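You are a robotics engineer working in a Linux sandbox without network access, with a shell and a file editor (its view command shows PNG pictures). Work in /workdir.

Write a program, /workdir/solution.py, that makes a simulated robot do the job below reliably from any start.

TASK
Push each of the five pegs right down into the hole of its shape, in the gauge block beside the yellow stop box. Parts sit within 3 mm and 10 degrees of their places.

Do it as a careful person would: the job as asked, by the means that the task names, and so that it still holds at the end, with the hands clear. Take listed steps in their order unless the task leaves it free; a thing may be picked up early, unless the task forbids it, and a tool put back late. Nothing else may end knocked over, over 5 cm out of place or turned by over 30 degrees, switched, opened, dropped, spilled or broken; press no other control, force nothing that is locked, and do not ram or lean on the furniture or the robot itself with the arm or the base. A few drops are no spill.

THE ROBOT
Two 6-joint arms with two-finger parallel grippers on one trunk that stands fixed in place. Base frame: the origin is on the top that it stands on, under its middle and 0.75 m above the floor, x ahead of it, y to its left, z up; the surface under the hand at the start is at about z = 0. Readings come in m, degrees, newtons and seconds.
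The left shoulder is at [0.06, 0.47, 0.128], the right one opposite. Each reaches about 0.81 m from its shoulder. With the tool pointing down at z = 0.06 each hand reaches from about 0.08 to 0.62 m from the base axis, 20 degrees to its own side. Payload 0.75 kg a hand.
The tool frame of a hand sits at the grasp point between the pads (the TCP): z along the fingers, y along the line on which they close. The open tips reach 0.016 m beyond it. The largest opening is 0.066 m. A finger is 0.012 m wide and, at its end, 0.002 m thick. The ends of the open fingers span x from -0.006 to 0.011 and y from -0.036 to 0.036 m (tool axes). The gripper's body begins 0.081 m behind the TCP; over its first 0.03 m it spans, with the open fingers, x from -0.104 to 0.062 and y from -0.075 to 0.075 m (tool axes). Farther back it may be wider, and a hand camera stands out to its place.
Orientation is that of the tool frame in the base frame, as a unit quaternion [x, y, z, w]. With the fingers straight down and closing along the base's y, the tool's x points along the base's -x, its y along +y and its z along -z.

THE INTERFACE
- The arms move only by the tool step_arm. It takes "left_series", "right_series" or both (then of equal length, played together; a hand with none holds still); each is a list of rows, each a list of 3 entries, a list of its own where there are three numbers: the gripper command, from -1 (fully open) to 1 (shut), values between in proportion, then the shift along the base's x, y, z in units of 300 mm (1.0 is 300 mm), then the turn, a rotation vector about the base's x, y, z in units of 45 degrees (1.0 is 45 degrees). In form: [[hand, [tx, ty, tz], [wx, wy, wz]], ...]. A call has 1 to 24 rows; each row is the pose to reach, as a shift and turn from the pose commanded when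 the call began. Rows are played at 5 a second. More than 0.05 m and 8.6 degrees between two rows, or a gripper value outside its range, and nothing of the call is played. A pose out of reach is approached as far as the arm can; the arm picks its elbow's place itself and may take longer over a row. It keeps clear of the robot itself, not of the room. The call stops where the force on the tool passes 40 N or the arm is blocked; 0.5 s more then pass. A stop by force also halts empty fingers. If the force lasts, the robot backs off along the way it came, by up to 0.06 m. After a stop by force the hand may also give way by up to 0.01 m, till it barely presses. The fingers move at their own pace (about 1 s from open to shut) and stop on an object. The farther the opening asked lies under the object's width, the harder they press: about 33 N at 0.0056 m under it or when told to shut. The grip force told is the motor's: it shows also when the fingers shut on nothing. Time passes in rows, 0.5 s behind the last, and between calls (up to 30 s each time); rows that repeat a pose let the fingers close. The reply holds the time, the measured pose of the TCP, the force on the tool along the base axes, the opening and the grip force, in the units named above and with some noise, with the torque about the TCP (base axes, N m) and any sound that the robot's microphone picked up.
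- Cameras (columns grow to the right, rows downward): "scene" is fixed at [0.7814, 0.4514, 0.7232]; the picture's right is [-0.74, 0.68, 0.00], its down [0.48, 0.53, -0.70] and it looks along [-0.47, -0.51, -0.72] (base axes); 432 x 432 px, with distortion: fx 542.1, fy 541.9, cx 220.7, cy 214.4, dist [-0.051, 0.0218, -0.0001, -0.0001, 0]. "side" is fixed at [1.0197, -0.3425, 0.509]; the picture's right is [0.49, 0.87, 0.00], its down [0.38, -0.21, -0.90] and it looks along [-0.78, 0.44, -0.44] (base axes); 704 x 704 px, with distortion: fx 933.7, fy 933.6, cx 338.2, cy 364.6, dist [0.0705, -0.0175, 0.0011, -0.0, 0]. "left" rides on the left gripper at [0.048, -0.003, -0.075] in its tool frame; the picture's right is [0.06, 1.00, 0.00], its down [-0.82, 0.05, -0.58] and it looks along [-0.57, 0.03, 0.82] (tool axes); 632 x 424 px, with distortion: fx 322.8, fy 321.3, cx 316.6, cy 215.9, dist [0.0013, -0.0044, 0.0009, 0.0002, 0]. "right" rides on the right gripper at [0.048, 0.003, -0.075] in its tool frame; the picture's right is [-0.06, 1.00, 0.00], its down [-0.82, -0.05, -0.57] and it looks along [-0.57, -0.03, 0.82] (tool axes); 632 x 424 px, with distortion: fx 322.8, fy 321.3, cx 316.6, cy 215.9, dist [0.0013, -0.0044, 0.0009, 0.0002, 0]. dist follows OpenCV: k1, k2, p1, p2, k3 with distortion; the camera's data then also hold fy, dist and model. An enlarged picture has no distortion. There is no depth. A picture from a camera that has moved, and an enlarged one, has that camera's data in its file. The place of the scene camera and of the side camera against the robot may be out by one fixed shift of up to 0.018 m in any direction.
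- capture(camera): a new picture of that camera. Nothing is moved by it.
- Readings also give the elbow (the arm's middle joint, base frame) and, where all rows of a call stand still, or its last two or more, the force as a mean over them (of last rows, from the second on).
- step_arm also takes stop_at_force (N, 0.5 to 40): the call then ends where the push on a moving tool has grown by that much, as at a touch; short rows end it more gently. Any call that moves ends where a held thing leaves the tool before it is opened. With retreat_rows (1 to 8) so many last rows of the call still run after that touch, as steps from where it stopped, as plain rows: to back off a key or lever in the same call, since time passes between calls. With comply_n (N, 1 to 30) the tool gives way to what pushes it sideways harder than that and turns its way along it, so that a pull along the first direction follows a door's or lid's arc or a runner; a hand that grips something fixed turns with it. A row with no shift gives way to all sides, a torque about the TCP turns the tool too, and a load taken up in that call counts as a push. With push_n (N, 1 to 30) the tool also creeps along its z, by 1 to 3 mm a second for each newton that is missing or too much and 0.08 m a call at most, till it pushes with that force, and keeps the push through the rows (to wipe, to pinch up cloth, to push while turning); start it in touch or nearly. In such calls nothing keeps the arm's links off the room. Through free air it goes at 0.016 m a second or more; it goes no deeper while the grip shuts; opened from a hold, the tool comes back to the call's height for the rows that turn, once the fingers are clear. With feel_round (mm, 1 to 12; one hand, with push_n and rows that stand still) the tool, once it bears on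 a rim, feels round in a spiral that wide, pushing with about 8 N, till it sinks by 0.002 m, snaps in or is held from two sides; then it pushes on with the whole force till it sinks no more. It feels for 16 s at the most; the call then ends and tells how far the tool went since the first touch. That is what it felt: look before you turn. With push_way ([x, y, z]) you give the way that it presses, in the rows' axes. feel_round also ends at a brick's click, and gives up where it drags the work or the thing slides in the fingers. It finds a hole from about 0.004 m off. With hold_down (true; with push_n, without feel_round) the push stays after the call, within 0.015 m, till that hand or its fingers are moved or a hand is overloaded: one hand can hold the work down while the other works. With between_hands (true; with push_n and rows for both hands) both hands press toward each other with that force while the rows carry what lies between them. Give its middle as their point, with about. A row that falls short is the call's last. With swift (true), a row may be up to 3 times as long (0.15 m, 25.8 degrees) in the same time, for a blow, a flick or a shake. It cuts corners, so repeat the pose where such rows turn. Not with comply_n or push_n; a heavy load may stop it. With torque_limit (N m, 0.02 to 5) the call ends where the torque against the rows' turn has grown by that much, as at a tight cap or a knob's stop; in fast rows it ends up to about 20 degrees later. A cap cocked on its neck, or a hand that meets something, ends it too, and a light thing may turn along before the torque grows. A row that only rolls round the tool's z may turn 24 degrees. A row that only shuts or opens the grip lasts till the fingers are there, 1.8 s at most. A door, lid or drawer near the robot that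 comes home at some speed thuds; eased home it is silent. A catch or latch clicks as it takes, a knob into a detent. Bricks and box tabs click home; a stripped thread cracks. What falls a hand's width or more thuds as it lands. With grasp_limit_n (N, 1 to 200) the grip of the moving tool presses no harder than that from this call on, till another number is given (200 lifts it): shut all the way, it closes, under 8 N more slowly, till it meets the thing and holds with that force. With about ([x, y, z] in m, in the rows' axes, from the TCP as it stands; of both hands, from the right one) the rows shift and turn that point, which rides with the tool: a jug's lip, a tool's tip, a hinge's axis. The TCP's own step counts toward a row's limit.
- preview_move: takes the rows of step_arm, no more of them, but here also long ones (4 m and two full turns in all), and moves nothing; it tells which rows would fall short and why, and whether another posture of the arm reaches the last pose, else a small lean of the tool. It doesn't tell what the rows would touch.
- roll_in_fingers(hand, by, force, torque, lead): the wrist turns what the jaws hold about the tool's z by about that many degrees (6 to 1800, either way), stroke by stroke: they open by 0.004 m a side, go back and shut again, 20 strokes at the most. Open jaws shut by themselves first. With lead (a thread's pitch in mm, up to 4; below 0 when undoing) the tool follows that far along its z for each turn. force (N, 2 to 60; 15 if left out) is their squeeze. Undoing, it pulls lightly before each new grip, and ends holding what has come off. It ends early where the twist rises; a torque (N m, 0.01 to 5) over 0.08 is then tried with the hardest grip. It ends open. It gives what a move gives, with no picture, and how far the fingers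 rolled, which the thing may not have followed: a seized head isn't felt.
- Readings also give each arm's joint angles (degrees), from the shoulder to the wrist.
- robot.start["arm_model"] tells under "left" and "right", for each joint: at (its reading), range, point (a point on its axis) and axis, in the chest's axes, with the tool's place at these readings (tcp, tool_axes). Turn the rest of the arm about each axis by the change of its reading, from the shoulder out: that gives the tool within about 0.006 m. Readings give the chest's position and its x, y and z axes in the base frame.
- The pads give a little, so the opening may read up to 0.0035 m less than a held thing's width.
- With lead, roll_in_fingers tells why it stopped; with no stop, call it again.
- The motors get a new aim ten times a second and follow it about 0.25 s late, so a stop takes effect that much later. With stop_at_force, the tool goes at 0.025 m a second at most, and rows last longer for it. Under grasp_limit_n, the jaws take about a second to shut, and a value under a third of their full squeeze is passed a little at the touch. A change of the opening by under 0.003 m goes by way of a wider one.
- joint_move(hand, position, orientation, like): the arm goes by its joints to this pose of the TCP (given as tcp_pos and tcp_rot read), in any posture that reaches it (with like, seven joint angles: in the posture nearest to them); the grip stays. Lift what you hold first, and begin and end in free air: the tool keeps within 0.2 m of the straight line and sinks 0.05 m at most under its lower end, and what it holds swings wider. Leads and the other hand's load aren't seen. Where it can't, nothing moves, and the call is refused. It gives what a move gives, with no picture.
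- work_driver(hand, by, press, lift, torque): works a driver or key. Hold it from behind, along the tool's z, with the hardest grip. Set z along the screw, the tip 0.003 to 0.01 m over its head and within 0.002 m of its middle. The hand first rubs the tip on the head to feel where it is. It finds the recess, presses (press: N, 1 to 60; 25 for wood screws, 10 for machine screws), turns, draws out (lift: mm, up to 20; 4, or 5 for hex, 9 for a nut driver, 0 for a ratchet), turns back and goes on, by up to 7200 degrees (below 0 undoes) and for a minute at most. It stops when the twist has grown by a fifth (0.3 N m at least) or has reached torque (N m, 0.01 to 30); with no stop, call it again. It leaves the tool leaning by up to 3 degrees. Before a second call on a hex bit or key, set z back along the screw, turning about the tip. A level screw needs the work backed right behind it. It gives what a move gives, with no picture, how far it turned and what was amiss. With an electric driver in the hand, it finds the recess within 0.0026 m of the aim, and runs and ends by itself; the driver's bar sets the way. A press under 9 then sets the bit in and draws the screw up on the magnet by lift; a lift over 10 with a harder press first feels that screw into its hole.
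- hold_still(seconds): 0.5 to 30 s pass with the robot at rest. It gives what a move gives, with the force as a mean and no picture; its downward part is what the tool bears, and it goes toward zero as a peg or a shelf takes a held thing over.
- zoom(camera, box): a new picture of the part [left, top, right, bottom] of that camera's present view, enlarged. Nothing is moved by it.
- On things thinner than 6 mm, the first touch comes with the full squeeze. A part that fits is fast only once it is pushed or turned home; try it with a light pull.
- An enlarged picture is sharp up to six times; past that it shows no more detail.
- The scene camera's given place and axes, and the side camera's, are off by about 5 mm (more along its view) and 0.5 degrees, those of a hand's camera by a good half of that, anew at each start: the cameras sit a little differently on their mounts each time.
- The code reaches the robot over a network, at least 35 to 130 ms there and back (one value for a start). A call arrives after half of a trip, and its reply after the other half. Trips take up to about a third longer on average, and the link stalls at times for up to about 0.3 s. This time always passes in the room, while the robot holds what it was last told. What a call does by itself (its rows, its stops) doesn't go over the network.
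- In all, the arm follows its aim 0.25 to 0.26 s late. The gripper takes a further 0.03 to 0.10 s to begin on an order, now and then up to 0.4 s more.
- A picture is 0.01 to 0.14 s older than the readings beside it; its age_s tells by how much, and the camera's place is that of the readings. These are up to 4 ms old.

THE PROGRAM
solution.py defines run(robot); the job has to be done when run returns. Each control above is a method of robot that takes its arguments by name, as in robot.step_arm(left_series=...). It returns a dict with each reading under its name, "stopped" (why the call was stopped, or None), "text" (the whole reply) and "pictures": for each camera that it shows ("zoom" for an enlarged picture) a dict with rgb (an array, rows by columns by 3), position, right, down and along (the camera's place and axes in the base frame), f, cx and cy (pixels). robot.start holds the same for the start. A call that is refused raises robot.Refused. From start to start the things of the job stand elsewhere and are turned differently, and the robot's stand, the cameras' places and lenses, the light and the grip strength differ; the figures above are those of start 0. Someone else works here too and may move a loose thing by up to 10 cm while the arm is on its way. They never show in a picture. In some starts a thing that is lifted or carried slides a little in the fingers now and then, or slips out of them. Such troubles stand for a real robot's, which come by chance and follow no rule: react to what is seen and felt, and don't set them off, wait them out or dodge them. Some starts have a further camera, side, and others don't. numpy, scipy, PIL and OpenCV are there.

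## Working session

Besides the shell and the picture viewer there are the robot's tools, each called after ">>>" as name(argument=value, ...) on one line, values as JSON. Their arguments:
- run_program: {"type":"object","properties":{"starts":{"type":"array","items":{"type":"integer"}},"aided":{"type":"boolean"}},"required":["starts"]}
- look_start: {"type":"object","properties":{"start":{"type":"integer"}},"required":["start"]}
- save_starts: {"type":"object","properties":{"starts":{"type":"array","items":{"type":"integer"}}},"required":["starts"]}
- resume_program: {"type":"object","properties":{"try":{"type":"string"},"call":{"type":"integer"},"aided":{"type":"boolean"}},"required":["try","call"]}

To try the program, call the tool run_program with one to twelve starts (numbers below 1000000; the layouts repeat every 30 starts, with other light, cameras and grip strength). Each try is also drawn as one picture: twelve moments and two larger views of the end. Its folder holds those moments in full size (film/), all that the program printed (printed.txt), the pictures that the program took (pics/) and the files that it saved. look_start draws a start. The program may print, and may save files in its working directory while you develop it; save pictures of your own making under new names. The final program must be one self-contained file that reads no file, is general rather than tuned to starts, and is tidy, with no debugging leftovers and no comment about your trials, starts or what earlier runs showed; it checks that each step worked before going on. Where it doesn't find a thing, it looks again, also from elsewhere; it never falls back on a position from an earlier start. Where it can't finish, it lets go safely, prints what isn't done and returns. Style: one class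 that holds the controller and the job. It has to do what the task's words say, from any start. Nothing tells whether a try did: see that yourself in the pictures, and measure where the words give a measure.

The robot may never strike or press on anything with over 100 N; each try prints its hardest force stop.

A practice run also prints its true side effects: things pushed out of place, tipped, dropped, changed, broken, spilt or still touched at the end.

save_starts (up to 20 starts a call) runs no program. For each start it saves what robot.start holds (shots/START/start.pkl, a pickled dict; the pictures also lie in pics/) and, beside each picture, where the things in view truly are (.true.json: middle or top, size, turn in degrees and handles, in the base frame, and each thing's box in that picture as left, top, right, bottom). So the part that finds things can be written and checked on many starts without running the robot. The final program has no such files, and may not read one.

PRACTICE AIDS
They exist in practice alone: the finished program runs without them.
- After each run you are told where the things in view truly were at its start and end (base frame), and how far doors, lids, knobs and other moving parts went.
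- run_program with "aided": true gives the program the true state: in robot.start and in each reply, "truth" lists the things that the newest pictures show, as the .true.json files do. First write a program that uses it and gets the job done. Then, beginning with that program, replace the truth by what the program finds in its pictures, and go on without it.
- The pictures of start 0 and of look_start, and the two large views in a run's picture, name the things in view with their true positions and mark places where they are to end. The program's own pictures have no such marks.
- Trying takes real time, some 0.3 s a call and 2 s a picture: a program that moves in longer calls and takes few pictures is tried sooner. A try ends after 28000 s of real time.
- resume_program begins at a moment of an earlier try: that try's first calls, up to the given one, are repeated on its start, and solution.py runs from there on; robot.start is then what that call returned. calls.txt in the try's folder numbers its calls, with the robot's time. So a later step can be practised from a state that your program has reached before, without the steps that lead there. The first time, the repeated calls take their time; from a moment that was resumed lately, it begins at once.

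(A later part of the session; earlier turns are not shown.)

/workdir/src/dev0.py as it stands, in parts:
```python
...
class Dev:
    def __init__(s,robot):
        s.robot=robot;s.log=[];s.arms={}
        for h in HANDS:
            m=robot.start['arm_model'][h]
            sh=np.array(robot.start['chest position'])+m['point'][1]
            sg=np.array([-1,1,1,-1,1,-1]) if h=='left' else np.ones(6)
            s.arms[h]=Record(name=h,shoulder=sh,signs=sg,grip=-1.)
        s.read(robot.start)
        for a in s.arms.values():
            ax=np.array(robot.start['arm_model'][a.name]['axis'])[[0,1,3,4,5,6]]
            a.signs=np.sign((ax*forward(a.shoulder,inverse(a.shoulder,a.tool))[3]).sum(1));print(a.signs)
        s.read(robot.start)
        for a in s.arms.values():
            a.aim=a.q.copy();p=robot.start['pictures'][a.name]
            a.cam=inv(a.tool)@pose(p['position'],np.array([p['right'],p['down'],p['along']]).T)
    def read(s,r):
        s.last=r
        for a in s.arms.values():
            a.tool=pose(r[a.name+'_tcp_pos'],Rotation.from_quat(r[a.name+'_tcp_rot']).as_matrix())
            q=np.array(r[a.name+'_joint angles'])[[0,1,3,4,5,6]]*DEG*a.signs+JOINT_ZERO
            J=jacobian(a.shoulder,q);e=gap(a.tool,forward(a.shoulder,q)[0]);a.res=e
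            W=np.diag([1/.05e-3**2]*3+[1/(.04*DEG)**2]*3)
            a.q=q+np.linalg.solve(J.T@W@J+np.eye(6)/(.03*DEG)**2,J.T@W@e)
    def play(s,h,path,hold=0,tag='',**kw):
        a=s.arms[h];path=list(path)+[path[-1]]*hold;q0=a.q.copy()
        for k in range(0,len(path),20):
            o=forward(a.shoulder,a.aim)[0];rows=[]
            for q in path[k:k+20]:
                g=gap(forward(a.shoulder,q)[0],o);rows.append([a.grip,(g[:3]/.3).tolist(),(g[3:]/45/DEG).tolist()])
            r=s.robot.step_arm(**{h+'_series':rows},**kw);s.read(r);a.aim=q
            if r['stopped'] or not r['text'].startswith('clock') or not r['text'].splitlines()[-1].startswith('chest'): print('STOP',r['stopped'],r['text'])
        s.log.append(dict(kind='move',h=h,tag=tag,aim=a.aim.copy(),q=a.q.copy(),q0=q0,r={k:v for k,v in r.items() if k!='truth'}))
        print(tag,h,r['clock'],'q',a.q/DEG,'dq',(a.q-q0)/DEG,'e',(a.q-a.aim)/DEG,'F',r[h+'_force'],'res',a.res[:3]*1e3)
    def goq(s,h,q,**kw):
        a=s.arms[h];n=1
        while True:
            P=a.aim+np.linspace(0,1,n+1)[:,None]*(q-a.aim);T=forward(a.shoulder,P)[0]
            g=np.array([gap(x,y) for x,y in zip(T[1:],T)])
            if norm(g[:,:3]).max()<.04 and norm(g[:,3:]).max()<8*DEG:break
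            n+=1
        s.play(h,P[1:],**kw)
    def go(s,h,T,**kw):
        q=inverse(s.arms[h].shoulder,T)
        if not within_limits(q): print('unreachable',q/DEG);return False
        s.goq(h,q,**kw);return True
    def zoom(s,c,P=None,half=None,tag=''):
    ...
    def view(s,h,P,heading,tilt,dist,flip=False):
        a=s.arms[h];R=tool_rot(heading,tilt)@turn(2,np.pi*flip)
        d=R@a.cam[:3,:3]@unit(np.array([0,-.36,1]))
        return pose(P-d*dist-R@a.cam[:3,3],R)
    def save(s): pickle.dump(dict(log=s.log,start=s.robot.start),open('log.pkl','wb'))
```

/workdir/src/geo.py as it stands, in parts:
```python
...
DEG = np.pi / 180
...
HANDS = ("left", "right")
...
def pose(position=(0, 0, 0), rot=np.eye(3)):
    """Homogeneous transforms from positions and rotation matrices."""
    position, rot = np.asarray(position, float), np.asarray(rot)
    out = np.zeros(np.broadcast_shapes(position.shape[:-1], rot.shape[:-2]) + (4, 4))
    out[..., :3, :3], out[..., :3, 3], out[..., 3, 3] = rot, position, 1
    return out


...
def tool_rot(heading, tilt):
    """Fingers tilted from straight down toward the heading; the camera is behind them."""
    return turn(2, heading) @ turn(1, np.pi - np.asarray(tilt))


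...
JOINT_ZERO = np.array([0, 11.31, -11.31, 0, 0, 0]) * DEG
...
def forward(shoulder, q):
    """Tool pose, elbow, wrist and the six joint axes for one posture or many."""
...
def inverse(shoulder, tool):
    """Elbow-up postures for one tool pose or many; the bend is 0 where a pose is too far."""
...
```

>>> run_program(starts=[0,5,7,12,20,28], aided=true)

```text
start 0: the program ran to its end; ended at 35 s after 27 calls; force stops 0; side effects: none; picture: runs/006_start0/film.png
truly, at the start (base frame, m): gauge block middle [0.559, 0.137, 0.044], turned -15.0 degrees; triangular peg middle [0.228, -0.15, 0.028], turned -4.0 degrees; square peg middle [0.213, -0.036, 0.028], turned 140.0 degrees; hexagonal peg middle [0.252, -0.203, 0.028], turned -87.0 degrees; half-round peg middle [0.273, -0.012, 0.032], turned -77.0 degrees; flat peg middle [0.284, -0.061, 0.032], turned -77.0 degrees; yellow box stop release knob middle [0.463, 0.346, 0.124], turned to -0.0 degrees (shut 0.0, open 40.0); hex key middle [0.245, 0.19, 0.003], turned -86.0 degrees; yellow box stop button middle [0.463, 0.346, 0.112], slid to -0.0 (shut 0.0, open 0.005); green practice cube middle [0.243, 0.297, 0.018], turned -88.0 degrees; peg rack middle [0.284, -0.061, 0.007], turned -77.0 degrees; black practice cube middle [0.281, 0.335, 0.018], turned -89.0 degrees; blue practice cube middle [0.243, 0.335, 0.018], turned -90.0 degrees; yellow stop box middle [0.463, 0.353, 0.073], turned -88.0 degrees; cube tray middle [0.262, 0.335, 0.008], turned -90.0 degrees; yellow practice cube middle [0.281, 0.373, 0.018], turned -91.0 degrees
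truly, at the end (base frame, m): gauge block middle [0.559, 0.137, 0.044], turned -15.0 degrees; triangular peg middle [0.228, -0.15, 0.028], turned -4.0 degrees; square peg middle [0.213, -0.036, 0.028], turned 140.0 degrees; hexagonal peg middle [0.252, -0.203, 0.028], turned -87.0 degrees; half-round peg middle [0.273, -0.012, 0.032], turned -77.0 degrees; flat peg middle [0.284, -0.061, 0.032], turned -77.0 degrees; thumb screw middle [0.275, 0.484, 0.015], turned -90.0 degrees; thumb screw middle [0.275, 0.52, 0.015], turned -90.0 degrees; thumb screw middle [0.275, 0.448, 0.015], turned -90.0 degrees; yellow practice cube middle [0.281, 0.373, 0.018], turned -91.0 degrees; yellow box stop release knob middle [0.463, 0.346, 0.124], turned to -0.0 degrees (shut 0.0, open 40.0); red practice cube middle [0.243, 0.373, 0.018], turned -92.0 degrees; yellow box stop button middle [0.463, 0.346, 0.112], slid to -0.0 (shut 0.0, open 0.005); black practice cube middle [0.281, 0.335, 0.018], turned -89.0 degrees; blue practice cube middle [0.243, 0.335, 0.018], turned -90.0 degrees; cube tray middle [0.262, 0.335, 0.008], turned -90.0 degrees
truly, parts that move: yellow box stop release knob turns from 0 (shut) to 40 (open) degrees: -0 at the start, -0 to -0 on the way, -0 at the end; yellow box stop button slides from 0 (shut) to 5 (open) mm: -0 at the start, -0 to -0 on the way, -0 at the end; turntable power switch turns from 0 (shut) to 60 (open) degrees: 0 at the start, 0 to 0 on the way, 0 at the end
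[-1.  1.  1. -1.  1. -1.]
[1. 1. 1. 1. 1. 1.]
park left 2.9 q [  8.53 -13.53  98.28  -0.69  96.02   8.59] dq [ 58.44 -30.11  30.78  -0.6   -0.63  58.39] e [ 0.73  1.06 -1.41 -0.69  1.12  0.79] F [8.6, 1.3, 6.1] res [-0.5   0.06 -0.34]
park right 6.4 q [ -8.69 -13.54  98.08   0.91  96.52  -8.6 ] dq [-69.08 -43.27  54.99   0.72 -11.39 -68.91] e [-0.94  1.06 -1.61  0.91  1.61 -0.85] F [7.5, 0.7, 6.1] res [-0.46  0.17 -0.31]
view left 11.4 q [-55.99  24.03  78.68  36.99  61.57 -72.8 ] dq [-64.93  37.77 -19.86  37.75 -34.47 -81.63] e [ 0.   -1.19  1.55  0.21 -0.36  0.14] F [-6.2, 9.0, -1.3] res [-0.35  0.69  0.08]
view left 15.2 q [-12.63  34.04  58.73 -30.55  77.35  71.36] dq [ 43.36  10.01 -19.94 -67.54  15.77 144.17] e [ 0.32  0.33 -0.34 -0.62  1.59 -0.22] F [-10.4, 2.4, -2.4] res [-0.58 -0.34  0.45]
view left 16.6 q [-18.53  38.13  54.69 -25.2   75.68  63.8 ] dq [-5.9   4.09 -4.05  5.36 -1.66 -7.57] e [ 0.4  -0.03  0.39 -1.11  1.36  0.51] F [-13.8, 5.5, -3.0] res [-0.92 -0.05  0.1 ]
view left 18.3 q [-22.42  19.8   81.54 -19.94  54.74  37.59] dq [ -3.89 -18.33  26.86   5.26 -20.94 -26.21] e [ 0.96  1.86 -0.32 -1.99  1.24  1.76] F [13.0, -4.1, 2.0] res [-0.66 -0.08  0.58]
park left 21.0 q [  8.34 -13.04  97.88  -1.18  95.75   8.7 ] dq [ 30.76 -32.84  16.33  18.76  41.01 -28.89] e [ 0.54  1.54 -1.81 -1.18  0.85  0.9 ] F [7.6, 1.5, 4.8] res [-0.66  0.17 -0.25]
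view right 25.6 q [ 43.06  48.82  38.28  16.22  59.81 -25.81] dq [ 52.19  62.76 -60.28  15.21 -36.52 -16.95] e [-0.57  0.6  -0.92  1.24  2.05 -0.79] F [-12.9, -13.3, -3.2] res [-0.64  0.42  1.11]
view right 27.2 q [51.43 46.13 46.85 -0.87 51.65  3.05] dq [  8.36  -2.69   8.57 -17.09  -8.16  28.86] e [-0.61  2.24 -0.02  2.17  0.43 -1.87] F [13.7, 15.8, 3.4] res [-0.59 -0.11  0.35]
view right 29.0 q [ 62.06  58.94  21.87 -22.81  68.7   39.3 ] dq [ 10.64  12.81 -24.97 -21.94  17.06  36.26] e [-0.37 -2.23  4.52  0.71 -2.44  0.07] F [-10.8, -21.4, -5.1] res [-0.62  0.33  0.92]
park right 34.9 q [ -9.22 -13.67  97.92   1.04  96.05  -9.  ] dq [-71.28 -72.61  76.05  23.84  27.35 -48.3 ] e [-1.47  0.92 -1.77  1.04  1.15 -1.25] F [7.8, -1.6, 3.5] res [-0.83  0.19 -0.42]

start 5: the program ran to its end; ended at 36 s after 26 calls; force stops 0; side effects: none; picture: runs/006_start5/film.png
truly, at the start (base frame, m): gauge block middle [0.491, 0.124, 0.044], turned 172.0 degrees; triangular peg middle [0.244, -0.114, 0.032], turned -89.0 degrees; square peg middle [0.253, 0.099, 0.028], turned -5.0 degrees; hexagonal peg middle [0.176, -0.177, 0.028], turned 168.0 degrees; half-round peg middle [0.185, 0.028, 0.028], turned 19.0 degrees; flat peg middle [0.244, -0.068, 0.032], turned -89.0 degrees; yellow box stop release knob middle [0.397, 0.323, 0.124], turned to -0.0 degrees (shut 0.0, open 40.0); yellow stop box middle [0.397, 0.33, 0.073], turned -93.0 degrees; peg rack middle [0.244, -0.068, 0.007], turned -89.0 degrees; black practice cube middle [0.231, 0.335, 0.018], turned -89.0 degrees; green practice cube middle [0.193, 0.297, 0.018], turned -88.0 degrees; yellow practice cube middle [0.231, 0.373, 0.018], turned -91.0 degrees; blue practice cube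 middle [0.193, 0.335, 0.018], turned -90.0 degrees; cube tray middle [0.212, 0.335, 0.008], turned -90.0 degrees; red practice cube middle [0.193, 0.373, 0.018], turned -92.0 degrees; fixture plate middle [0.558, 0.107, 0.036], turned -93.0 degrees
truly, at the end (base frame, m): gauge block middle [0.491, 0.124, 0.044], turned 172.0 degrees; triangular peg middle [0.244, -0.114, 0.032], turned -89.0 degrees; square peg middle [0.253, 0.099, 0.028], turned -5.0 degrees; hexagonal peg middle [0.176, -0.177, 0.028], turned 168.0 degrees; half-round peg middle [0.185, 0.028, 0.028], turned 19.0 degrees; flat peg middle [0.244, -0.068, 0.032], turned -89.0 degrees; yellow box stop release knob middle [0.397, 0.323, 0.124], turned to -0.0 degrees (shut 0.0, open 40.0); thumb screw middle [0.225, 0.484, 0.015], turned -90.0 degrees; thumb screw middle [0.225, 0.52, 0.015], turned -90.0 degrees; thumb screw middle [0.225, 0.448, 0.015], turned -90.0 degrees; yellow practice cube middle [0.231, 0.373, 0.018], turned -91.0 degrees; red practice cube middle [0.193, 0.373, 0.018], turned -92.0 degrees; yellow stop box middle [0.397, 0.33, 0.073], turned -93.0 degrees; black practice cube middle [0.231, 0.335, 0.018], turned -89.0 degrees; blue practice cube middle [0.193, 0.335, 0.018], turned -90.0 degrees; cube tray middle [0.212, 0.335, 0.008], turned -90.0 degrees
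truly, parts that move: yellow box stop release knob turns from 0 (shut) to 40 (open) degrees: -0 at the start, -0 to -0 on the way, -0 at the end; laptop lid turns from 0 (shut) to 113 (open) degrees: 113.1 at the start, 113.1 to 113.1 on the way, 113.1 at the end; laptop power key slides from 0 (shut) to 1 (open) mm: -0 at the start, -0 to -0 on the way, -0 at the end
[-1.  1.  1. -1.  1. -1.]
[1. 1. 1. 1. 1. 1.]
park left 2.1 q [  8.89 -13.78  99.01  -0.61  95.42   8.71] dq [ 45.76 -17.63  27.97  -0.65 -10.29  45.49] e [ 1.12  0.79 -0.65 -0.61  0.51  0.94] F [6.4, 0.3, 5.7] res [-0.37 -0.12  0.24]
park right 5.8 q [ -9.52 -14.03  98.27   1.12  96.46  -9.19] dq [-64.34 -63.49  81.96   0.93 -18.69 -63.88] e [-1.76  0.53 -1.39  1.12  1.54 -1.42] F [6.4, -0.7, 5.1] res [-0.59  0.05 -0.23]
view left 10.3 q [-27.23  39.04  46.66 -14.22  89.59  64.78] dq [-36.44  53.03 -52.66 -13.51  -5.76  55.91] e [ 0.81 -0.25  1.51 -0.53  0.57  0.47] F [-13.9, 7.0, -3.6] res [-0.79  0.06  0.23]
view left 14.1 q [-55.08  24.38  70.36  20.49  72.58 -56.83] dq [ -27.86  -14.66   23.69   34.71  -17.01 -121.61] e [ 0.01  1.64 -0.07 -0.16  0.07  0.23] F [7.7, -10.9, 4.2] res [-0.36  0.75  0.63]
view left 15.3 q [-52.61  28.61  63.51  17.79  76.25 -57.2 ] dq [ 2.47  4.23 -6.85 -2.7   3.67 -0.37] e [-0.4  -0.71  1.44  0.2  -0.46 -0.07] F [-8.0, 9.9, -5.9] res [-0.35  0.28  0.73]
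view left 18.7 q [-17.54  20.12  83.81 -32.27  63.19  69.21] dq [ 35.07  -8.48  20.3  -50.07 -13.07 126.41] e [ 0.31  2.01 -0.4  -0.52  0.98  0.33] F [12.1, -4.7, 1.7] res [-1.08  0.01 -0.1 ]
park left 21.9 q [  8.2  -14.    99.04  -0.84  94.84   8.76] dq [ 25.74 -34.12  15.23  31.44  31.66 -60.45] e [ 0.43  0.57 -0.62 -0.84 -0.07  0.99] F [7.5, 0.3, 3.5] res [-0.59 -0.26  0.16]
view right 26.4 q [ 48.01  54.87  17.92  10.03  83.44 -19.2 ] dq [ 57.75  69.29 -80.89   8.87 -12.8   -9.95] e [-0.81 -0.51  1.09  1.46  0.52 -0.51] F [-11.6, -13.6, -5.4] res [-0.4  -0.08  0.15]
view right 29.1 q [ 69.09  43.36  53.45 -31.17  56.99  53.15] dq [ 21.08 -11.52  35.54 -41.2  -26.45  72.35] e [-0.38  0.95  1.16  0.88 -0.91 -1.19] F [7.2, 16.9, 0.9] res [-0.12 -0.62 -0.03]
view right 30.9 q [57.18 43.3  44.12 -4.91 63.12 10.97] dq [-11.91  -0.06  -9.34  26.26   6.13 -42.18] e [-0.28  0.04  1.22  1.2  -0.31 -0.93] F [-5.3, -7.8, -5.5] res [ 0.13 -0.3  -0.07]
park right 35.7 q [ -9.31 -14.05  98.     1.14  96.13  -9.26] dq [-66.49 -57.35  53.88   6.05  33.01 -20.23] e [-1.54  0.52 -1.66  1.14  1.21 -1.49] F [6.6, 0.3, 3.0] res [-0.6   0.19 -0.38]

start 7: the program ran to its end; ended at 34 s after 26 calls; force stops 0; side effects: none; picture: runs/006_start7/film.png
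truly, at the start (base frame, m): gauge block middle [0.602, 0.074, 0.044], turned 166.0 degrees; triangular peg middle [0.332, -0.08, 0.028], turned 4.0 degrees; square peg middle [0.28, 0.05, 0.032], turned -90.0 degrees; hexagonal peg middle [0.221, -0.156, 0.028], turned 72.0 degrees; half-round peg middle [0.218, 0.022, 0.028], turned 95.0 degrees; flat peg middle [0.28, -0.05, 0.032], turned -90.0 degrees; yellow box stop release knob middle [0.446, 0.327, 0.124], turned to -0.0 degrees (shut 0.0, open 40.0); yellow box stop button middle [0.446, 0.327, 0.112], slid to -0.0 (shut 0.0, open 0.005); peg rack middle [0.28, -0.05, 0.007], turned -90.0 degrees; hex key middle [0.245, 0.19, 0.003], turned -86.0 degrees; yellow stop box middle [0.446, 0.334, 0.073], turned -88.0 degrees; green practice cube middle [0.243, 0.297, 0.018], turned -88.0 degrees; black practice cube middle [0.281, 0.335, 0.018], turned -89.0 degrees; blue practice cube middle [0.243, 0.335, 0.018], turned -90.0 degrees; cube tray middle [0.262, 0.335, 0.008], turned -90.0 degrees; yellow practice cube middle [0.281, 0.373, 0.018], turned -91.0 degrees
truly, at the end (base frame, m): gauge block middle [0.602, 0.074, 0.044], turned 166.0 degrees; triangular peg middle [0.332, -0.08, 0.028], turned 4.0 degrees; square peg middle [0.28, 0.05, 0.032], turned -90.0 degrees; hexagonal peg middle [0.221, -0.156, 0.028], turned 72.0 degrees; half-round peg middle [0.218, 0.022, 0.028], turned 95.0 degrees; flat peg middle [0.28, -0.05, 0.032], turned -90.0 degrees; thumb screw middle [0.275, 0.52, 0.015], turned -90.0 degrees; thumb screw middle [0.275, 0.484, 0.015], turned -90.0 degrees; thumb screw middle [0.275, 0.448, 0.015], turned -90.0 degrees; yellow practice cube middle [0.281, 0.373,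 0.018], turned -91.0 degrees; red practice cube middle [0.243, 0.373, 0.018], turned -92.0 degrees; yellow box stop release knob middle [0.446, 0.327, 0.124], turned to -0.0 degrees (shut 0.0, open 40.0); yellow box stop button middle [0.446, 0.327, 0.112], slid to -0.0 (shut 0.0, open 0.005); black practice cube middle [0.281, 0.335, 0.018], turned -89.0 degrees; blue practice cube middle [0.243, 0.335, 0.018], turned -90.0 degrees; cube tray middle [0.262, 0.335, 0.008], turned -90.0 degrees
truly, parts that move: yellow box stop release knob turns from 0 (shut) to 40 (open) degrees: -0 at the start, -0 to -0 on the way, -0 at the end; yellow box stop button slides from 0 (shut) to 5 (open) mm: -0 at the start, -0 to -0 on the way, -0 at the end; laptop lid turns from 0 (shut) to 113 (open) degrees: 113.1 at the start, 113.1 to 113.1 on the way, 113.1 at the end
[-1.  1.  1. -1.  1. -1.]
[1. 1. 1. 1. 1. 1.]
park left 3.1 q [  8.62 -13.63  98.55  -0.8   95.9    8.69] dq [ 59.34 -35.93  38.66  -0.83  -2.6   59.29] e [ 0.85  0.94 -1.12 -0.8   1.    0.92] F [6.4, 2.2, 5.9] res [-0.33  0.03 -0.18]
park right 6.4 q [ -8.49 -13.75  98.13   0.96  96.21  -8.35] dq [-60.09 -41.53  46.09   0.89  -4.81 -59.86] e [-0.72  0.82 -1.55  0.96  1.31 -0.59] F [6.9, -1.1, 4.4] res [-0.27  0.34  0.04]
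view left 11.2 q [-34.03  41.61  45.02  -4.33  70.67   8.7 ] dq [-42.93  55.41 -53.77  -3.42 -25.15  -0.1 ] e [ 0.39 -0.41  0.53 -1.05  0.92  0.62] F [-13.5, 9.4, -4.6] res [-0.63 -0.    0.74]
view left 13.2 q [-23.91  54.03  21.42 -19.53  89.19  47.59] dq [ 10.11  12.42 -23.6  -15.2   18.52  38.89] e [ 0.3   0.9  -1.62 -0.76  1.93 -0.27] F [-19.6, 8.1, -7.9] res [-0.6   0.05  0.58]
view left 16.2 q [-45.72  39.46  55.87  17.69  61.16 -37.03] dq [-21.81 -14.57  34.45  37.21 -28.03 -84.62] e [ 0.14  1.63  0.55 -0.56 -0.25  0.6 ] F [13.2, -11.8, 1.3] res [-0.58  0.24 -0.17]
view left 17.6 q [-40.39  38.53  52.93   6.31  65.61 -15.71] dq [  5.33  -0.94  -2.94 -11.38   4.45  21.32] e [ 0.08  1.6   1.42 -0.64 -0.72  0.25] F [-1.2, 0.1, -6.0] res [-0.04  0.23 -0.44]
park left 21.4 q [  9.03 -13.92  98.58  -0.9   95.44   9.09] dq [ 49.42 -52.45  45.65  -7.21  29.83  24.79] e [ 1.26  0.65 -1.1  -0.9   0.54  1.32] F [6.9, 0.4, 3.7] res [-0.54  0.05 -0.35]
view right 26.2 q [50.41 51.23 31.03 -9.67 66.56 18.82] dq [ 59.11  65.27 -67.5  -10.7  -29.59  27.21] e [-0.47 -0.73  1.6   1.17 -0.5  -0.99] F [-11.5, -13.8, -4.3] res [-0.41 -0.24  0.48]
view right 27.6 q [ 55.97  55.22  23.6  -19.41  72.51  35.82] dq [ 5.57  3.99 -7.43 -9.74  5.95 17.  ] e [-0.28 -1.38  2.78  0.6  -1.71 -0.24] F [-4.1, -7.4, -0.6] res [ 0.24 -0.26 -0.17]
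view right 30.0 q [ 39.47  41.21  58.35  16.1   43.83 -23.61] dq [-16.5  -14.01  34.75  35.51 -28.68 -59.43] e [-0.27  1.92 -0.    1.46  0.97 -1.37] F [13.5, 11.2, 0.5] res [-0.17 -0.5   0.6 ]
park right 34.1 q [ -9.23 -13.77  98.24   1.29  95.83  -9.65] dq [-48.7  -54.97  39.89 -14.81  51.99  13.96] e [-1.46  0.8  -1.44  1.29  0.93 -1.88] F [6.4, -0.9, 3.6] res [-0.49 -0.05  0.04]

start 12: the program ran to its end; ended at 31 s after 26 calls; force stops 0; side effects: none; picture: runs/006_start12/film.png
truly, at the start (base frame, m): gauge block middle [0.531, 0.153, 0.044], turned -137.0 degrees; triangular peg middle [0.222, -0.18, 0.028], turned 111.0 degrees; square peg middle [0.224, 0.071, 0.028], turned 147.0 degrees; hexagonal peg middle [0.298, -0.25, 0.028], turned 59.0 degrees; half-round peg middle [0.235, -0.022, 0.028], turned 162.0 degrees; flat peg middle [0.292, -0.042, 0.032], turned -95.0 degrees; yellow box stop release knob middle [0.486, 0.338, 0.124], turned to -0.0 degrees (shut 0.0, open 40.0); yellow box stop button middle [0.486, 0.338, 0.112], slid to -0.0 (shut 0.0, open 0.005); yellow stop box middle [0.487, 0.345, 0.073], turned -96.0 degrees; peg rack middle [0.292, -0.042, 0.007], turned -95.0 degrees; black practice cube middle [0.281, 0.335, 0.018], turned -89.0 degrees; yellow practice cube middle [0.281, 0.373, 0.018], turned -91.0 degrees; green practice cube middle [0.243, 0.297, 0.018], turned -88.0 degrees; blue practice cube middle [0.243, 0.335, 0.018], turned -90.0 degrees; cube tray middle [0.262, 0.335, 0.008], turned -90.0 degrees; red practice cube middle [0.243, 0.373, 0.018], turned -92.0 degrees
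truly, at the end (base frame, m): gauge block middle [0.531, 0.153, 0.044], turned -137.0 degrees; triangular peg middle [0.222, -0.18, 0.028], turned 111.0 degrees; square peg middle [0.224, 0.071, 0.028], turned 147.0 degrees; hexagonal peg middle [0.298, -0.25, 0.028], turned 59.0 degrees; half-round peg middle [0.235, -0.022, 0.028], turned 162.0 degrees; flat peg middle [0.292, -0.042, 0.032], turned -95.0 degrees; thumb screw middle [0.275, 0.484, 0.015], turned -90.0 degrees; thumb screw middle [0.275, 0.52, 0.015], turned -90.0 degrees; thumb screw middle [0.275, 0.448, 0.015], turned -90.0 degrees; yellow practice cube middle [0.281, 0.373, 0.018], turned -91.0 degrees; red practice cube middle [0.243, 0.373, 0.018], turned -92.0 degrees; black practice cube middle [0.281, 0.335, 0.018], turned -89.0 degrees; blue practice cube middle [0.243, 0.335, 0.018], turned -90.0 degrees; yellow box stop release knob middle [0.486, 0.338, 0.124], turned to -0.0 degrees (shut 0.0, open 40.0); yellow box stop button middle [0.486, 0.338, 0.112], slid to -0.0 (shut 0.0, open 0.005); cube tray middle [0.262, 0.335, 0.008], turned -90.0 degrees
truly, parts that move: yellow box stop release knob turns from 0 (shut) to 40 (open) degrees: -0 at the start, -0 to -0 on the way, -0 at the end; yellow box stop button slides from 0 (shut) to 5 (open) mm: -0 at the start, -0 to -0 on the way, -0 at the end
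[-1.  1.  1. -1.  1. -1.]
[1. 1. 1. 1. 1. 1.]
park left 2.1 q [  8.22 -13.75  98.59  -0.39  95.71   8.3 ] dq [ 36.01 -23.21  22.25  -0.41   0.78  36.1 ] e [ 0.43  0.81 -1.09 -0.39  0.83  0.51] F [7.1, 0.5, 5.7] res [-0.52  0.04 -0.35]
park right 6.1 q [ -9.29 -13.32  97.42   1.2   96.77  -9.08] dq [-71.92 -60.    76.     1.21 -16.07 -71.69] e [-1.55  1.24 -2.27  1.2   1.9  -1.34] F [5.9, -0.8, 5.2] res [-0.05  0.05 -0.05]
view left 10.5 q [-41.83  34.14  57.95  11.52  75.57 -42.74] dq [-50.43  48.03 -40.91  12.04 -20.04 -51.21] e [ 0.   -0.51  1.52 -0.14 -0.47  0.12] F [-10.1, 10.3, -3.4] res [-0.59  0.22  0.25]
view left 11.8 q [-45.22  35.79  57.71  18.22  74.4  -58.7 ] dq [ -3.39   1.65  -0.24   6.7   -1.17 -15.96] e [ 0.01 -0.66  0.7   0.05 -0.51  0.08] F [3.3, -2.4, 5.0] res [-0.17 -0.02  0.07]
view left 13.2 q [-40.84  53.02   9.51   6.29 112.22 -46.43] dq [  4.38  17.23 -48.2  -11.93  37.82  12.27] e [-0.57  0.4  -0.94  0.54  0.1  -0.27] F [-12.4, 10.4, -7.7] res [-0.35 -0.29 -0.25]
view left 15.5 q [-33.48  56.6    9.23  -0.92 112.07   6.19] dq [ 7.36  3.58 -0.28 -7.21 -0.15 52.62] e [ 0.06  0.16  0.43 -0.59 -0.03 -0.21] F [-13.8, 7.5, -5.7] res [-0.27  0.27 -0.11]
park left 18.6 q [  7.82 -13.6   98.28  -0.62  95.76   8.17] dq [ 41.3  -70.2   89.05   0.3  -16.31   1.97] e [ 0.03  0.95 -1.4  -0.62  0.89  0.37] F [6.7, 0.3, 6.2] res [-0.53 -0.07 -0.42]
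view right 23.1 q [ 43.48  52.06  33.82  20.92  62.46 -33.2 ] dq [ 53.11  65.75 -64.15  19.64 -34.17 -24.02] e [-0.28  0.33 -0.97  1.08  2.27 -0.08] F [-13.0, -12.9, -3.7] res [-1.    0.41  0.25]
view right 24.6 q [52.06 48.59 37.59  2.49 61.41 -2.5 ] dq [  8.58  -3.47   3.77 -18.42  -1.06  30.7 ] e [-0.61  1.81 -0.35  1.89  0.79 -1.45] F [14.3, 16.2, 4.4] res [-0.55  0.33  0.18]
view right 25.6 q [50.68 51.36 35.49  6.   57.9  -8.19] dq [-1.38  2.77 -2.1   3.51 -3.51 -5.69] e [-0.46 -0.06 -0.23  1.85  1.6  -1.26] F [-11.3, -14.3, -3.9] res [ 0.11 -0.2   0.51]
park right 30.5 q [ -9.27 -13.49  97.58   1.63  96.21  -9.27] dq [-59.95 -64.85  62.09  -4.37  38.31  -1.08] e [-1.53  1.07 -2.1   1.63  1.34 -1.53] F [7.0, -0.6, 3.5] res [-0.3   0.3  -0.54]

start 20: the program ran to its end; ended at 28 s after 26 calls; force stops 0; side effects: none; picture: runs/006_start20/film.png
truly, at the start (base frame, m): gauge block middle [0.608, 0.097, 0.044], turned -35.0 degrees; triangular peg middle [0.207, -0.059, 0.028], turned -22.0 degrees; square peg middle [0.271, 0.044, 0.032], turned -91.0 degrees; hexagonal peg middle [0.325, -0.13, 0.028], turned 105.0 degrees; half-round peg middle [0.332, -0.012, 0.028], turned -148.0 degrees; flat peg middle [0.27, -0.056, 0.032], turned -91.0 degrees; yellow box stop release knob middle [0.454, 0.325, 0.124], turned to -0.0 degrees (shut 0.0, open 40.0); yellow box stop button middle [0.454, 0.325, 0.112], slid to -0.0 (shut 0.0, open 0.005); hex key middle [0.245, 0.19, 0.003], turned -86.0 degrees; peg rack middle [0.27, -0.056, 0.007], turned -91.0 degrees; green practice cube middle [0.243, 0.297, 0.018], turned -88.0 degrees; yellow stop box middle [0.454, 0.332, 0.073], turned -91.0 degrees; black practice cube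 middle [0.281, 0.335, 0.018], turned -89.0 degrees; blue practice cube middle [0.243, 0.335, 0.018], turned -90.0 degrees; cube tray middle [0.262, 0.335, 0.008], turned -90.0 degrees; yellow practice cube middle [0.281, 0.373, 0.018], turned -91.0 degrees
truly, at the end (base frame, m): gauge block middle [0.608, 0.097, 0.044], turned -35.0 degrees; triangular peg middle [0.207, -0.059, 0.028], turned -22.0 degrees; square peg middle [0.271, 0.044, 0.032], turned -91.0 degrees; hexagonal peg middle [0.325, -0.13, 0.028], turned 105.0 degrees; half-round peg middle [0.332, -0.012, 0.028], turned -148.0 degrees; flat peg middle [0.27, -0.056, 0.032], turned -91.0 degrees; thumb screw middle [0.275, 0.52, 0.015], turned -90.0 degrees; thumb screw middle [0.275, 0.484, 0.015], turned -90.0 degrees; thumb screw middle [0.275, 0.448, 0.015], turned -90.0 degrees; yellow practice cube middle [0.281, 0.373, 0.018], turned -91.0 degrees; red practice cube middle [0.243, 0.373, 0.018], turned -92.0 degrees; yellow box stop release knob middle [0.454, 0.325, 0.124], turned to -0.0 degrees (shut 0.0, open 40.0); yellow box stop button middle [0.454, 0.325, 0.112], slid to -0.0 (shut 0.0, open 0.005); black practice cube middle [0.281, 0.335, 0.018], turned -89.0 degrees; blue practice cube middle [0.243, 0.335, 0.018], turned -90.0 degrees; cube tray middle [0.262, 0.335, 0.008], turned -90.0 degrees
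truly, parts that move: yellow box stop release knob turns from 0 (shut) to 40 (open) degrees: -0 at the start, -0 to -0 on the way, -0 at the end; yellow box stop button slides from 0 (shut) to 5 (open) mm: -0 at the start, -0 to -0 on the way, -0 at the end; laptop lid turns from 0 (shut) to 113 (open) degrees: 113.1 at the start, 113.1 to 113.1 on the way, 113.1 at the end
[-1.  1.  1. -1.  1. -1.]
[1. 1. 1. 1. 1. 1.]
park left 2.9 q [  8.18 -13.44  98.26  -0.71  95.89   8.42] dq [ 58.02 -29.98  30.67  -0.73  -0.72  58.13] e [ 0.42  1.09 -1.38 -0.71  1.    0.66] F [8.7, -0.4, 5.0] res [-0.32 -0.16 -0.24]
park right 6.1 q [ -8.69 -13.53  98.09   0.92  96.26  -8.6 ] dq [-60.84 -44.04  49.97   0.94  -5.74 -60.61] e [-0.93  1.   -1.56  0.92  1.38 -0.84] F [8.0, -0.1, 5.9] res [0.05 0.12 0.12]
view left 9.9 q [ -8.57  49.63  38.77 -40.09  84.5   77.98] dq [-17.02  63.15 -59.67 -39.39 -11.37  69.42] e [ 0.41  0.68 -0.79 -0.34  2.03 -0.84] F [-16.8, 3.8, -2.6] res [0.03 0.3  0.91]
view left 11.2 q [-17.46  49.57  38.8  -29.33  78.63  62.25] dq [ -8.89  -0.06   0.02  10.76  -5.87 -15.73] e [ 0.64  1.86 -0.9  -1.09  2.22  0.21] F [-6.1, 2.3, -4.3] res [-0.01  0.31  0.43]
view left 12.2 q [-14.97  44.6   45.83 -30.9   77.05  64.15] dq [ 2.49 -4.97  7.03 -1.57 -1.58  1.9 ] e [ 0.18  3.06 -1.53 -0.52  2.05 -0.29] F [19.1, -5.0, 3.5] res [-0.21  0.3  -0.13]
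view left 14.0 q [-29.42  37.43  56.87  -9.35  61.38  18.3 ] dq [-14.45  -7.17  11.04  21.55 -15.67 -45.85] e [ 0.77  2.07 -0.2  -1.67  0.51  1.59] F [15.1, -7.3, 2.2] res [-0.15 -0.36  0.98]
park left 17.3 q [  8.81 -13.55  98.4   -1.19  95.3    9.08] dq [ 38.23 -50.99  41.53   8.16  33.92  -9.22] e [ 1.05  0.98 -1.25 -1.19  0.41  1.32] F [7.5, 0.1, 3.2] res [-0.21  0.03  0.19]
view right 21.7 q [47.58 44.75 45.2  -2.72 53.13  5.91] dq [ 56.58  58.6  -53.37  -3.74 -42.99  14.6 ] e [-0.41 -0.65  1.2   1.57  0.16 -1.08] F [-10.9, -12.3, -3.4] res [ 0.01 -0.33  0.47]
view right 22.7 q [ 51.66  44.77  49.4  -12.82  48.72  21.2 ] dq [  4.07   0.01   4.19 -10.1   -4.42  15.29] e [-0.41  0.76  0.85  1.43 -0.64 -1.19] F [8.0, 10.8, 4.0] res [ 0.32 -0.46  0.38]
view right 23.7 q [ 51.71  56.16  27.48 -12.2   61.82  21.5 ] dq [  0.05  11.4  -21.92   0.61  13.11   0.29] e [-0.46 -1.89  3.89  1.12 -2.21 -0.93] F [-13.2, -17.7, -6.0] res [-0.12 -0.02  0.56]
park right 28.4 q [ -8.81 -13.5   97.94   0.84  95.94  -8.77] dq [-60.52 -69.67  70.46  13.04  34.11 -30.27] e [-1.05  1.03 -1.71  0.84  1.05 -1.01] F [7.9, -0.9, 4.2] res [-0.31  0.16 -0.2 ]

start 28: the program ran to its end; ended at 30 s after 26 calls; force stops 0; side effects: none; picture: runs/006_start28/film.png
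truly, at the start (base frame, m): gauge block middle [0.565, 0.131, 0.044], turned -91.0 degrees; triangular peg middle [0.342, -0.128, 0.006], turned 67.0 degrees; square peg middle [0.293, 0.107, 0.028], turned 117.0 degrees; hexagonal peg middle [0.252, -0.195, 0.028], turned -180.0 degrees; half-round peg middle [0.221, -0.06, 0.028], turned 28.0 degrees; flat peg middle [0.289, -0.054, 0.032], turned -93.0 degrees; peg rack middle [0.288, -0.054, 0.007], turned -93.0 degrees; yellow box stop release knob middle [0.443, 0.339, 0.124], turned to -0.0 degrees (shut 0.0, open 40.0); yellow box stop button middle [0.443, 0.339, 0.112], slid to -0.0 (shut 0.0, open 0.005); green practice cube middle [0.243, 0.297, 0.018], turned -88.0 degrees; hex key middle [0.245, 0.19, 0.003], turned -86.0 degrees; yellow stop box middle [0.443, 0.346, 0.073], turned -89.0 degrees; black practice cube middle [0.281, 0.335, 0.018], turned -89.0 degrees; blue practice cube middle [0.243, 0.335, 0.018], turned -90.0 degrees; cube tray middle [0.262, 0.335, 0.008], turned -90.0 degrees; yellow practice cube middle [0.281, 0.373, 0.018], turned -91.0 degrees
truly, at the end (base frame, m): gauge block middle [0.565, 0.131, 0.044], turned -91.0 degrees; triangular peg middle [0.342, -0.128, 0.006], turned 67.0 degrees; square peg middle [0.293, 0.107, 0.028], turned 117.0 degrees; hexagonal peg middle [0.252, -0.195, 0.028], turned -180.0 degrees; half-round peg middle [0.221, -0.06, 0.028], turned 28.0 degrees; flat peg middle [0.289, -0.054, 0.032], turned -93.0 degrees; thumb screw middle [0.275, 0.484, 0.015], turned -90.0 degrees; thumb screw middle [0.275, 0.52, 0.015], turned -90.0 degrees; thumb screw middle [0.275, 0.448, 0.015], turned -90.0 degrees; yellow box stop release knob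 middle [0.443, 0.339, 0.124], turned to -0.0 degrees (shut 0.0, open 40.0); yellow practice cube middle [0.281, 0.373, 0.018], turned -91.0 degrees; red practice cube middle [0.243, 0.373, 0.018], turned -92.0 degrees; yellow box stop button middle [0.443, 0.339, 0.112], slid to -0.0 (shut 0.0, open 0.005); black practice cube middle [0.281, 0.335, 0.018], turned -89.0 degrees; blue practice cube middle [0.243, 0.335, 0.018], turned -90.0 degrees; yellow stop box middle [0.443, 0.346, 0.073], turned -89.0 degrees
truly, parts that move: yellow box stop release knob turns from 0 (shut) to 40 (open) degrees: -0 at the start, -0 to -0 on the way, -0 at the end; yellow box stop button slides from 0 (shut) to 5 (open) mm: -0 at the start, -0 to -0 on the way, -0 at the end; turntable power switch turns from 0 (shut) to 60 (open) degrees: 0 at the start, 0 to 0 on the way, 0 at the end; laptop lid turns from 0 (shut) to 113 (open) degrees: 113.1 at the start, 113.1 to 113.1 on the way, 113.1 at the end; turntable disc turns from 0 (shut) to 360 (open) degrees: 0 at the start, 0 to 0 on the way, 0 at the end
[-1.  1.  1. -1.  1. -1.]
[1. 1. 1. 1. 1. 1.]
park left 2.7 q [  8.1  -13.35  98.3   -0.31  96.04   8.3 ] dq [ 57.29 -26.67  38.59  -0.33 -11.48  57.39] e [ 0.34  1.16 -1.29 -0.31  1.12  0.54] F [8.1, 0.1, 5.0] res [-0.34 -0.08  0.17]
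park right 6.3 q [ -8.8  -13.25  97.3    1.04  96.79  -8.86] dq [-62.92 -56.29  69.07   1.03 -12.99 -62.87] e [-1.04  1.26 -2.29  1.04  1.87 -1.11] F [7.7, -1.3, 5.0] res [-0.14  0.17  0.14]
view left 9.9 q [-32.01  16.83  78.71  -3.54  57.52   6.17] dq [-40.37  30.28 -19.88  -3.16 -38.34  -2.25] e [ 0.49 -0.48  0.84 -1.14  0.37  1.03] F [-6.9, 5.1, -1.9] res [-0.37 -0.01  0.54]
view left 12.0 q [-39.12  49.    28.61   7.12  92.01 -34.83] dq [ -7.11  32.18 -50.1   10.66  34.5  -41.  ] e [ 0.27 -1.57  2.95 -0.38 -1.36  0.2 ] F [-14.3, 11.7, -7.6] res [-0.17  0.02 -0.07]
view left 13.7 q [-34.49  53.14  16.55   0.04 101.69  -4.32] dq [  4.62   4.14 -12.07  -7.08   9.68  30.5 ] e [ 0.08 -1.59  3.35 -0.62 -1.62 -0.31] F [-14.5, 10.3, -7.6] res [0.13 0.16 0.89]
view left 15.1 q [-33.02  31.98  66.92  -2.22  59.52   4.15] dq [  1.47 -21.16  50.38  -2.26 -42.17   8.48] e [ 0.16  1.4   0.99 -0.76 -0.03  0.59] F [13.0, -8.7, 1.5] res [-0.35 -0.06  0.04]
park left 18.4 q [  8.77 -13.67  98.7   -1.02  95.48   9.07] dq [ 41.78 -45.65  31.78   1.2   35.96   4.92] e [ 1.01  0.84 -0.89 -1.02  0.57  1.31] F [7.5, 0.5, 3.0] res [ 0.11 -0.25 -0.13]
view right 22.8 q [47.44 43.16 51.27  7.26 46.48 -9.81] dq [ 56.57  56.77 -46.5    6.2  -50.12  -0.74] e [-0.73 -0.95  1.37  2.24  0.49 -2.06] F [-10.3, -10.3, -1.6] res [ 0.64 -0.5   0.68]
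view right 24.5 q [ 41.81  51.88  30.61  17.02  65.85 -27.99] dq [ -5.63   8.72 -20.66   9.76  19.37 -18.18] e [-0.27  0.08 -0.42  1.25  1.24 -0.68] F [-2.3, -1.8, 0.5] res [-0.29 -0.09  0.12]
view right 25.8 q [47.43 52.93 25.31  5.43 69.85 -7.97] dq [  5.63   1.05  -5.3  -11.59   4.    20.02] e [-0.62 -0.42  0.46  1.62  0.49 -1.05] F [-13.0, -14.6, -6.7] res [ 0.27 -0.75  0.71]
park right 30.2 q [ -8.99 -13.35  97.49   1.42  96.02  -9.15] dq [-56.42 -66.28  72.18  -4.    26.16  -1.19] e [-1.23  1.16 -2.11  1.42  1.1  -1.4 ] F [7.3, -0.1, 3.9] res [-0.19  0.19  0.28]
```

```bash
cd /workdir; cat > a5.py <<'E'
import sys,pickle,glob;sys.path.insert(0,'src')
import geo;from geo import *
from scipy.optimize import least_squares
np.set_printoptions(precision=3,suppress=True,linewidth=200)
for h in HANDS:
    Q=[];P=[]
    for f in glob.glob('runs/006*/log.pkl'):
        for m in pickle.load(open(f,'rb'))['log']:
            if m['kind']=='move' and m['h']==h: Q.append(np.array(m['r'][h+'_joint angles'])[[0,1,3,4,5,6]]*DEG*([-1,1,1,-1,1,-1] if h=='left' else 1));P.append(m['r'][h+'_tcp_pos'])
    Q=np.array(Q);P=np.array(P);sh=np.array([.06,.47 if h=='left' else -.47,.128])
    def res(x):
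        geo.WRIST=.2+x[0]/1e3
        return np.r_[((forward(sh+x[1:4]/1e3,Q+JOINT_ZERO+np.r_[0,x[4],x[5],0,0,0]*DEG)[0][:,:3,3]-P)*1e3).ravel(),x[1:]*.3]
    r=least_squares(res,np.zeros(6));print(r.x,r.fun[:-5].reshape(-1,3).std(0),res(np.zeros(6))[:-5].reshape(-1,3).mean(0))
E
python3 a5.py
sed -i "s/        print(tag,h,r\['clock'\]/        s.say(tag,h,r['clock']/; s/,'res',a.res\[:3\]\*1e3)/)/; s/;print(a.signs)//" src/dev0.py
cat >> src/dev0.py <<'E'
    def say(s,*a): print(*a,file=open('dev.txt','a'))
    def jump(s,h,T):
        a=s.arms[h];r=s.robot.joint_move(hand=h,position=T[:3,3].tolist(),orientation=Rotation.from_matrix(T[:3,:3]).as_quat().tolist())
        s.read(r);a.aim=inverse(a.shoulder,T);s.say('jump',r['clock'],'q',a.q/DEG,'e',(a.q-a.aim)/DEG,r['text'][:100].split('clock')[0],r['text'].split('chest axes')[1][60:])
E
cat src/geo.py src/dev0.py - > solution.py <<'E'
def run(robot):
    d=Dev(robot);T={t['name']:t for t in robot.start['truth']}
    for h,sg in(('left',1),('right',-1)):
        d.jump(h,pose([.28,.5*sg,.25],tool_rot(0,0)))
    B=np.array(T['gauge block']['centre'])
    h='left';a=d.arms[h]
    X=d.view(h,B,-.6,35*DEG,.17);q=inverse(a.shoulder,X);d.goq(h,q,hold=1,tag='view')
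    for k in range(3): d.goq(h,q,tag='stay')
    d.zoom(h,B,.07,tag='block')
    off=np.zeros(6)
    for sg,n in((1,5),(-1,10),(1,8)):
        for k in range(n):
            off+=sg*np.array([.2,.4,.3,.2,.2,.2])*DEG
            d.goq(h,q+off,tag='ramp');d.zoom(h,B,.07,tag='ramp')
    for k in range(8):
        sg=(-1)**k
        d.goq(h,q+sg*(3 if k<4 else 8)*DEG*np.array([1,.5,1,1,1,1])-[0,.05,0,0,0,0],tag='swing');d.goq(h,a.aim,tag=' stay')
    for P,az,t in [([.25,-.15,.15],-80,40),([.25,.05,.15],-20,20),([.62,.1,.15],-30,45),([.45,.1,.15],-70,10)]:
        d.go(h,pose(P,tool_rot(az*DEG,t*DEG)),tag='far',hold=1);q=a.aim.copy()
        for sg in(1,-1): d.goq(h,q+sg*2*DEG,tag='swing',hold=1)
    d.save()
E
```

```text
[-0.222 -0.114 -0.044 -0.011 -0.077  0.066] [0.202 0.221 0.341] [ 0.422 -0.074 -0.399]
[-0.249  0.035  0.017 -0.081 -0.092  0.076] [0.297 0.242 0.299] [ 0.294  0.148 -0.423]
```

>>> run_program(starts=[9], aided=true)

```text
start 9: the program ran to its end; ended at 77 s after 81 calls; force stops 0; side effects: none; picture: runs/007_start9/film.png
truly, at the start (base frame, m): gauge block middle [0.56, 0.088, 0.044], turned -149.0 degrees; triangular peg middle [0.224, -0.067, 0.028], turned -119.0 degrees; square peg middle [0.27, 0.106, 0.028], turned -66.0 degrees; hexagonal peg middle [0.28, -0.15, 0.032], turned -90.0 degrees; half-round peg middle [0.225, 0.018, 0.028], turned -174.0 degrees; flat peg middle [0.28, -0.05, 0.032], turned -90.0 degrees; yellow box stop release knob middle [0.405, 0.313, 0.124], turned to -0.0 degrees (shut 0.0, open 40.0); yellow box stop button middle [0.405, 0.313, 0.112], slid to -0.0 (shut 0.0, open 0.005); peg rack middle [0.28, -0.05, 0.007], turned -90.0 degrees; yellow stop box middle [0.405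, 0.321, 0.073], turned -88.0 degrees; hex key middle [0.245, 0.19, 0.003], turned -86.0 degrees; green practice cube middle [0.243, 0.297, 0.018], turned -88.0 degrees; black practice cube middle [0.281, 0.335, 0.018], turned -89.0 degrees; blue practice cube middle [0.243, 0.335, 0.018], turned -90.0 degrees; cube tray middle [0.262, 0.335, 0.008], turned -90.0 degrees; yellow practice cube middle [0.281, 0.373, 0.018], turned -91.0 degrees
truly, at the end (base frame, m): gauge block middle [0.56, 0.088, 0.044], turned -149.0 degrees; triangular peg middle [0.224, -0.067, 0.028], turned -119.0 degrees; square peg middle [0.27, 0.106, 0.028], turned -66.0 degrees; hexagonal peg middle [0.28, -0.15, 0.032], turned -90.0 degrees; half-round peg middle [0.225, 0.018, 0.028], turned -174.0 degrees; flat peg middle [0.28, -0.05, 0.032], turned -90.0 degrees; fixture plate middle [0.585, 0.113, 0.036], turned -88.0 degrees; yellow box stop release knob middle [0.405, 0.313, 0.124], turned to -0.0 degrees (shut 0.0, open 40.0); yellow box stop button middle [0.405, 0.313, 0.112], slid to -0.0 (shut 0.0, open 0.005); peg rack middle [0.28, -0.05, 0.007], turned -90.0 degrees; yellow stop box middle [0.405, 0.321, 0.073], turned -88.0 degrees; hex key middle [0.245, 0.19, 0.003], turned -86.0 degrees; green practice cube middle [0.243, 0.297, 0.018], turned -88.0 degrees; black practice cube middle [0.281, 0.335, 0.018], turned -89.0 degrees; cube tray middle [0.262, 0.335, 0.008], turned -90.0 degrees; blue practice cube middle [0.243, 0.335, 0.018], turned -90.0 degrees
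truly, parts that move: yellow box stop release knob turns from 0 (shut) to 40 (open) degrees: -0 at the start, -0 to -0 on the way, -0 at the end; yellow box stop button slides from 0 (shut) to 5 (open) mm: -0 at the start, -0 to -0 on the way, -0 at the end; laptop lid turns from 0 (shut) to 113 (open) degrees: 113.1 at the start, 113.1 to 113.1 on the way, 113.1 at the end; laptop enter key slides from 0 (shut) to 1 (open) mm: -0 at the start, -0 to -0 on the way, -0 at the end
```

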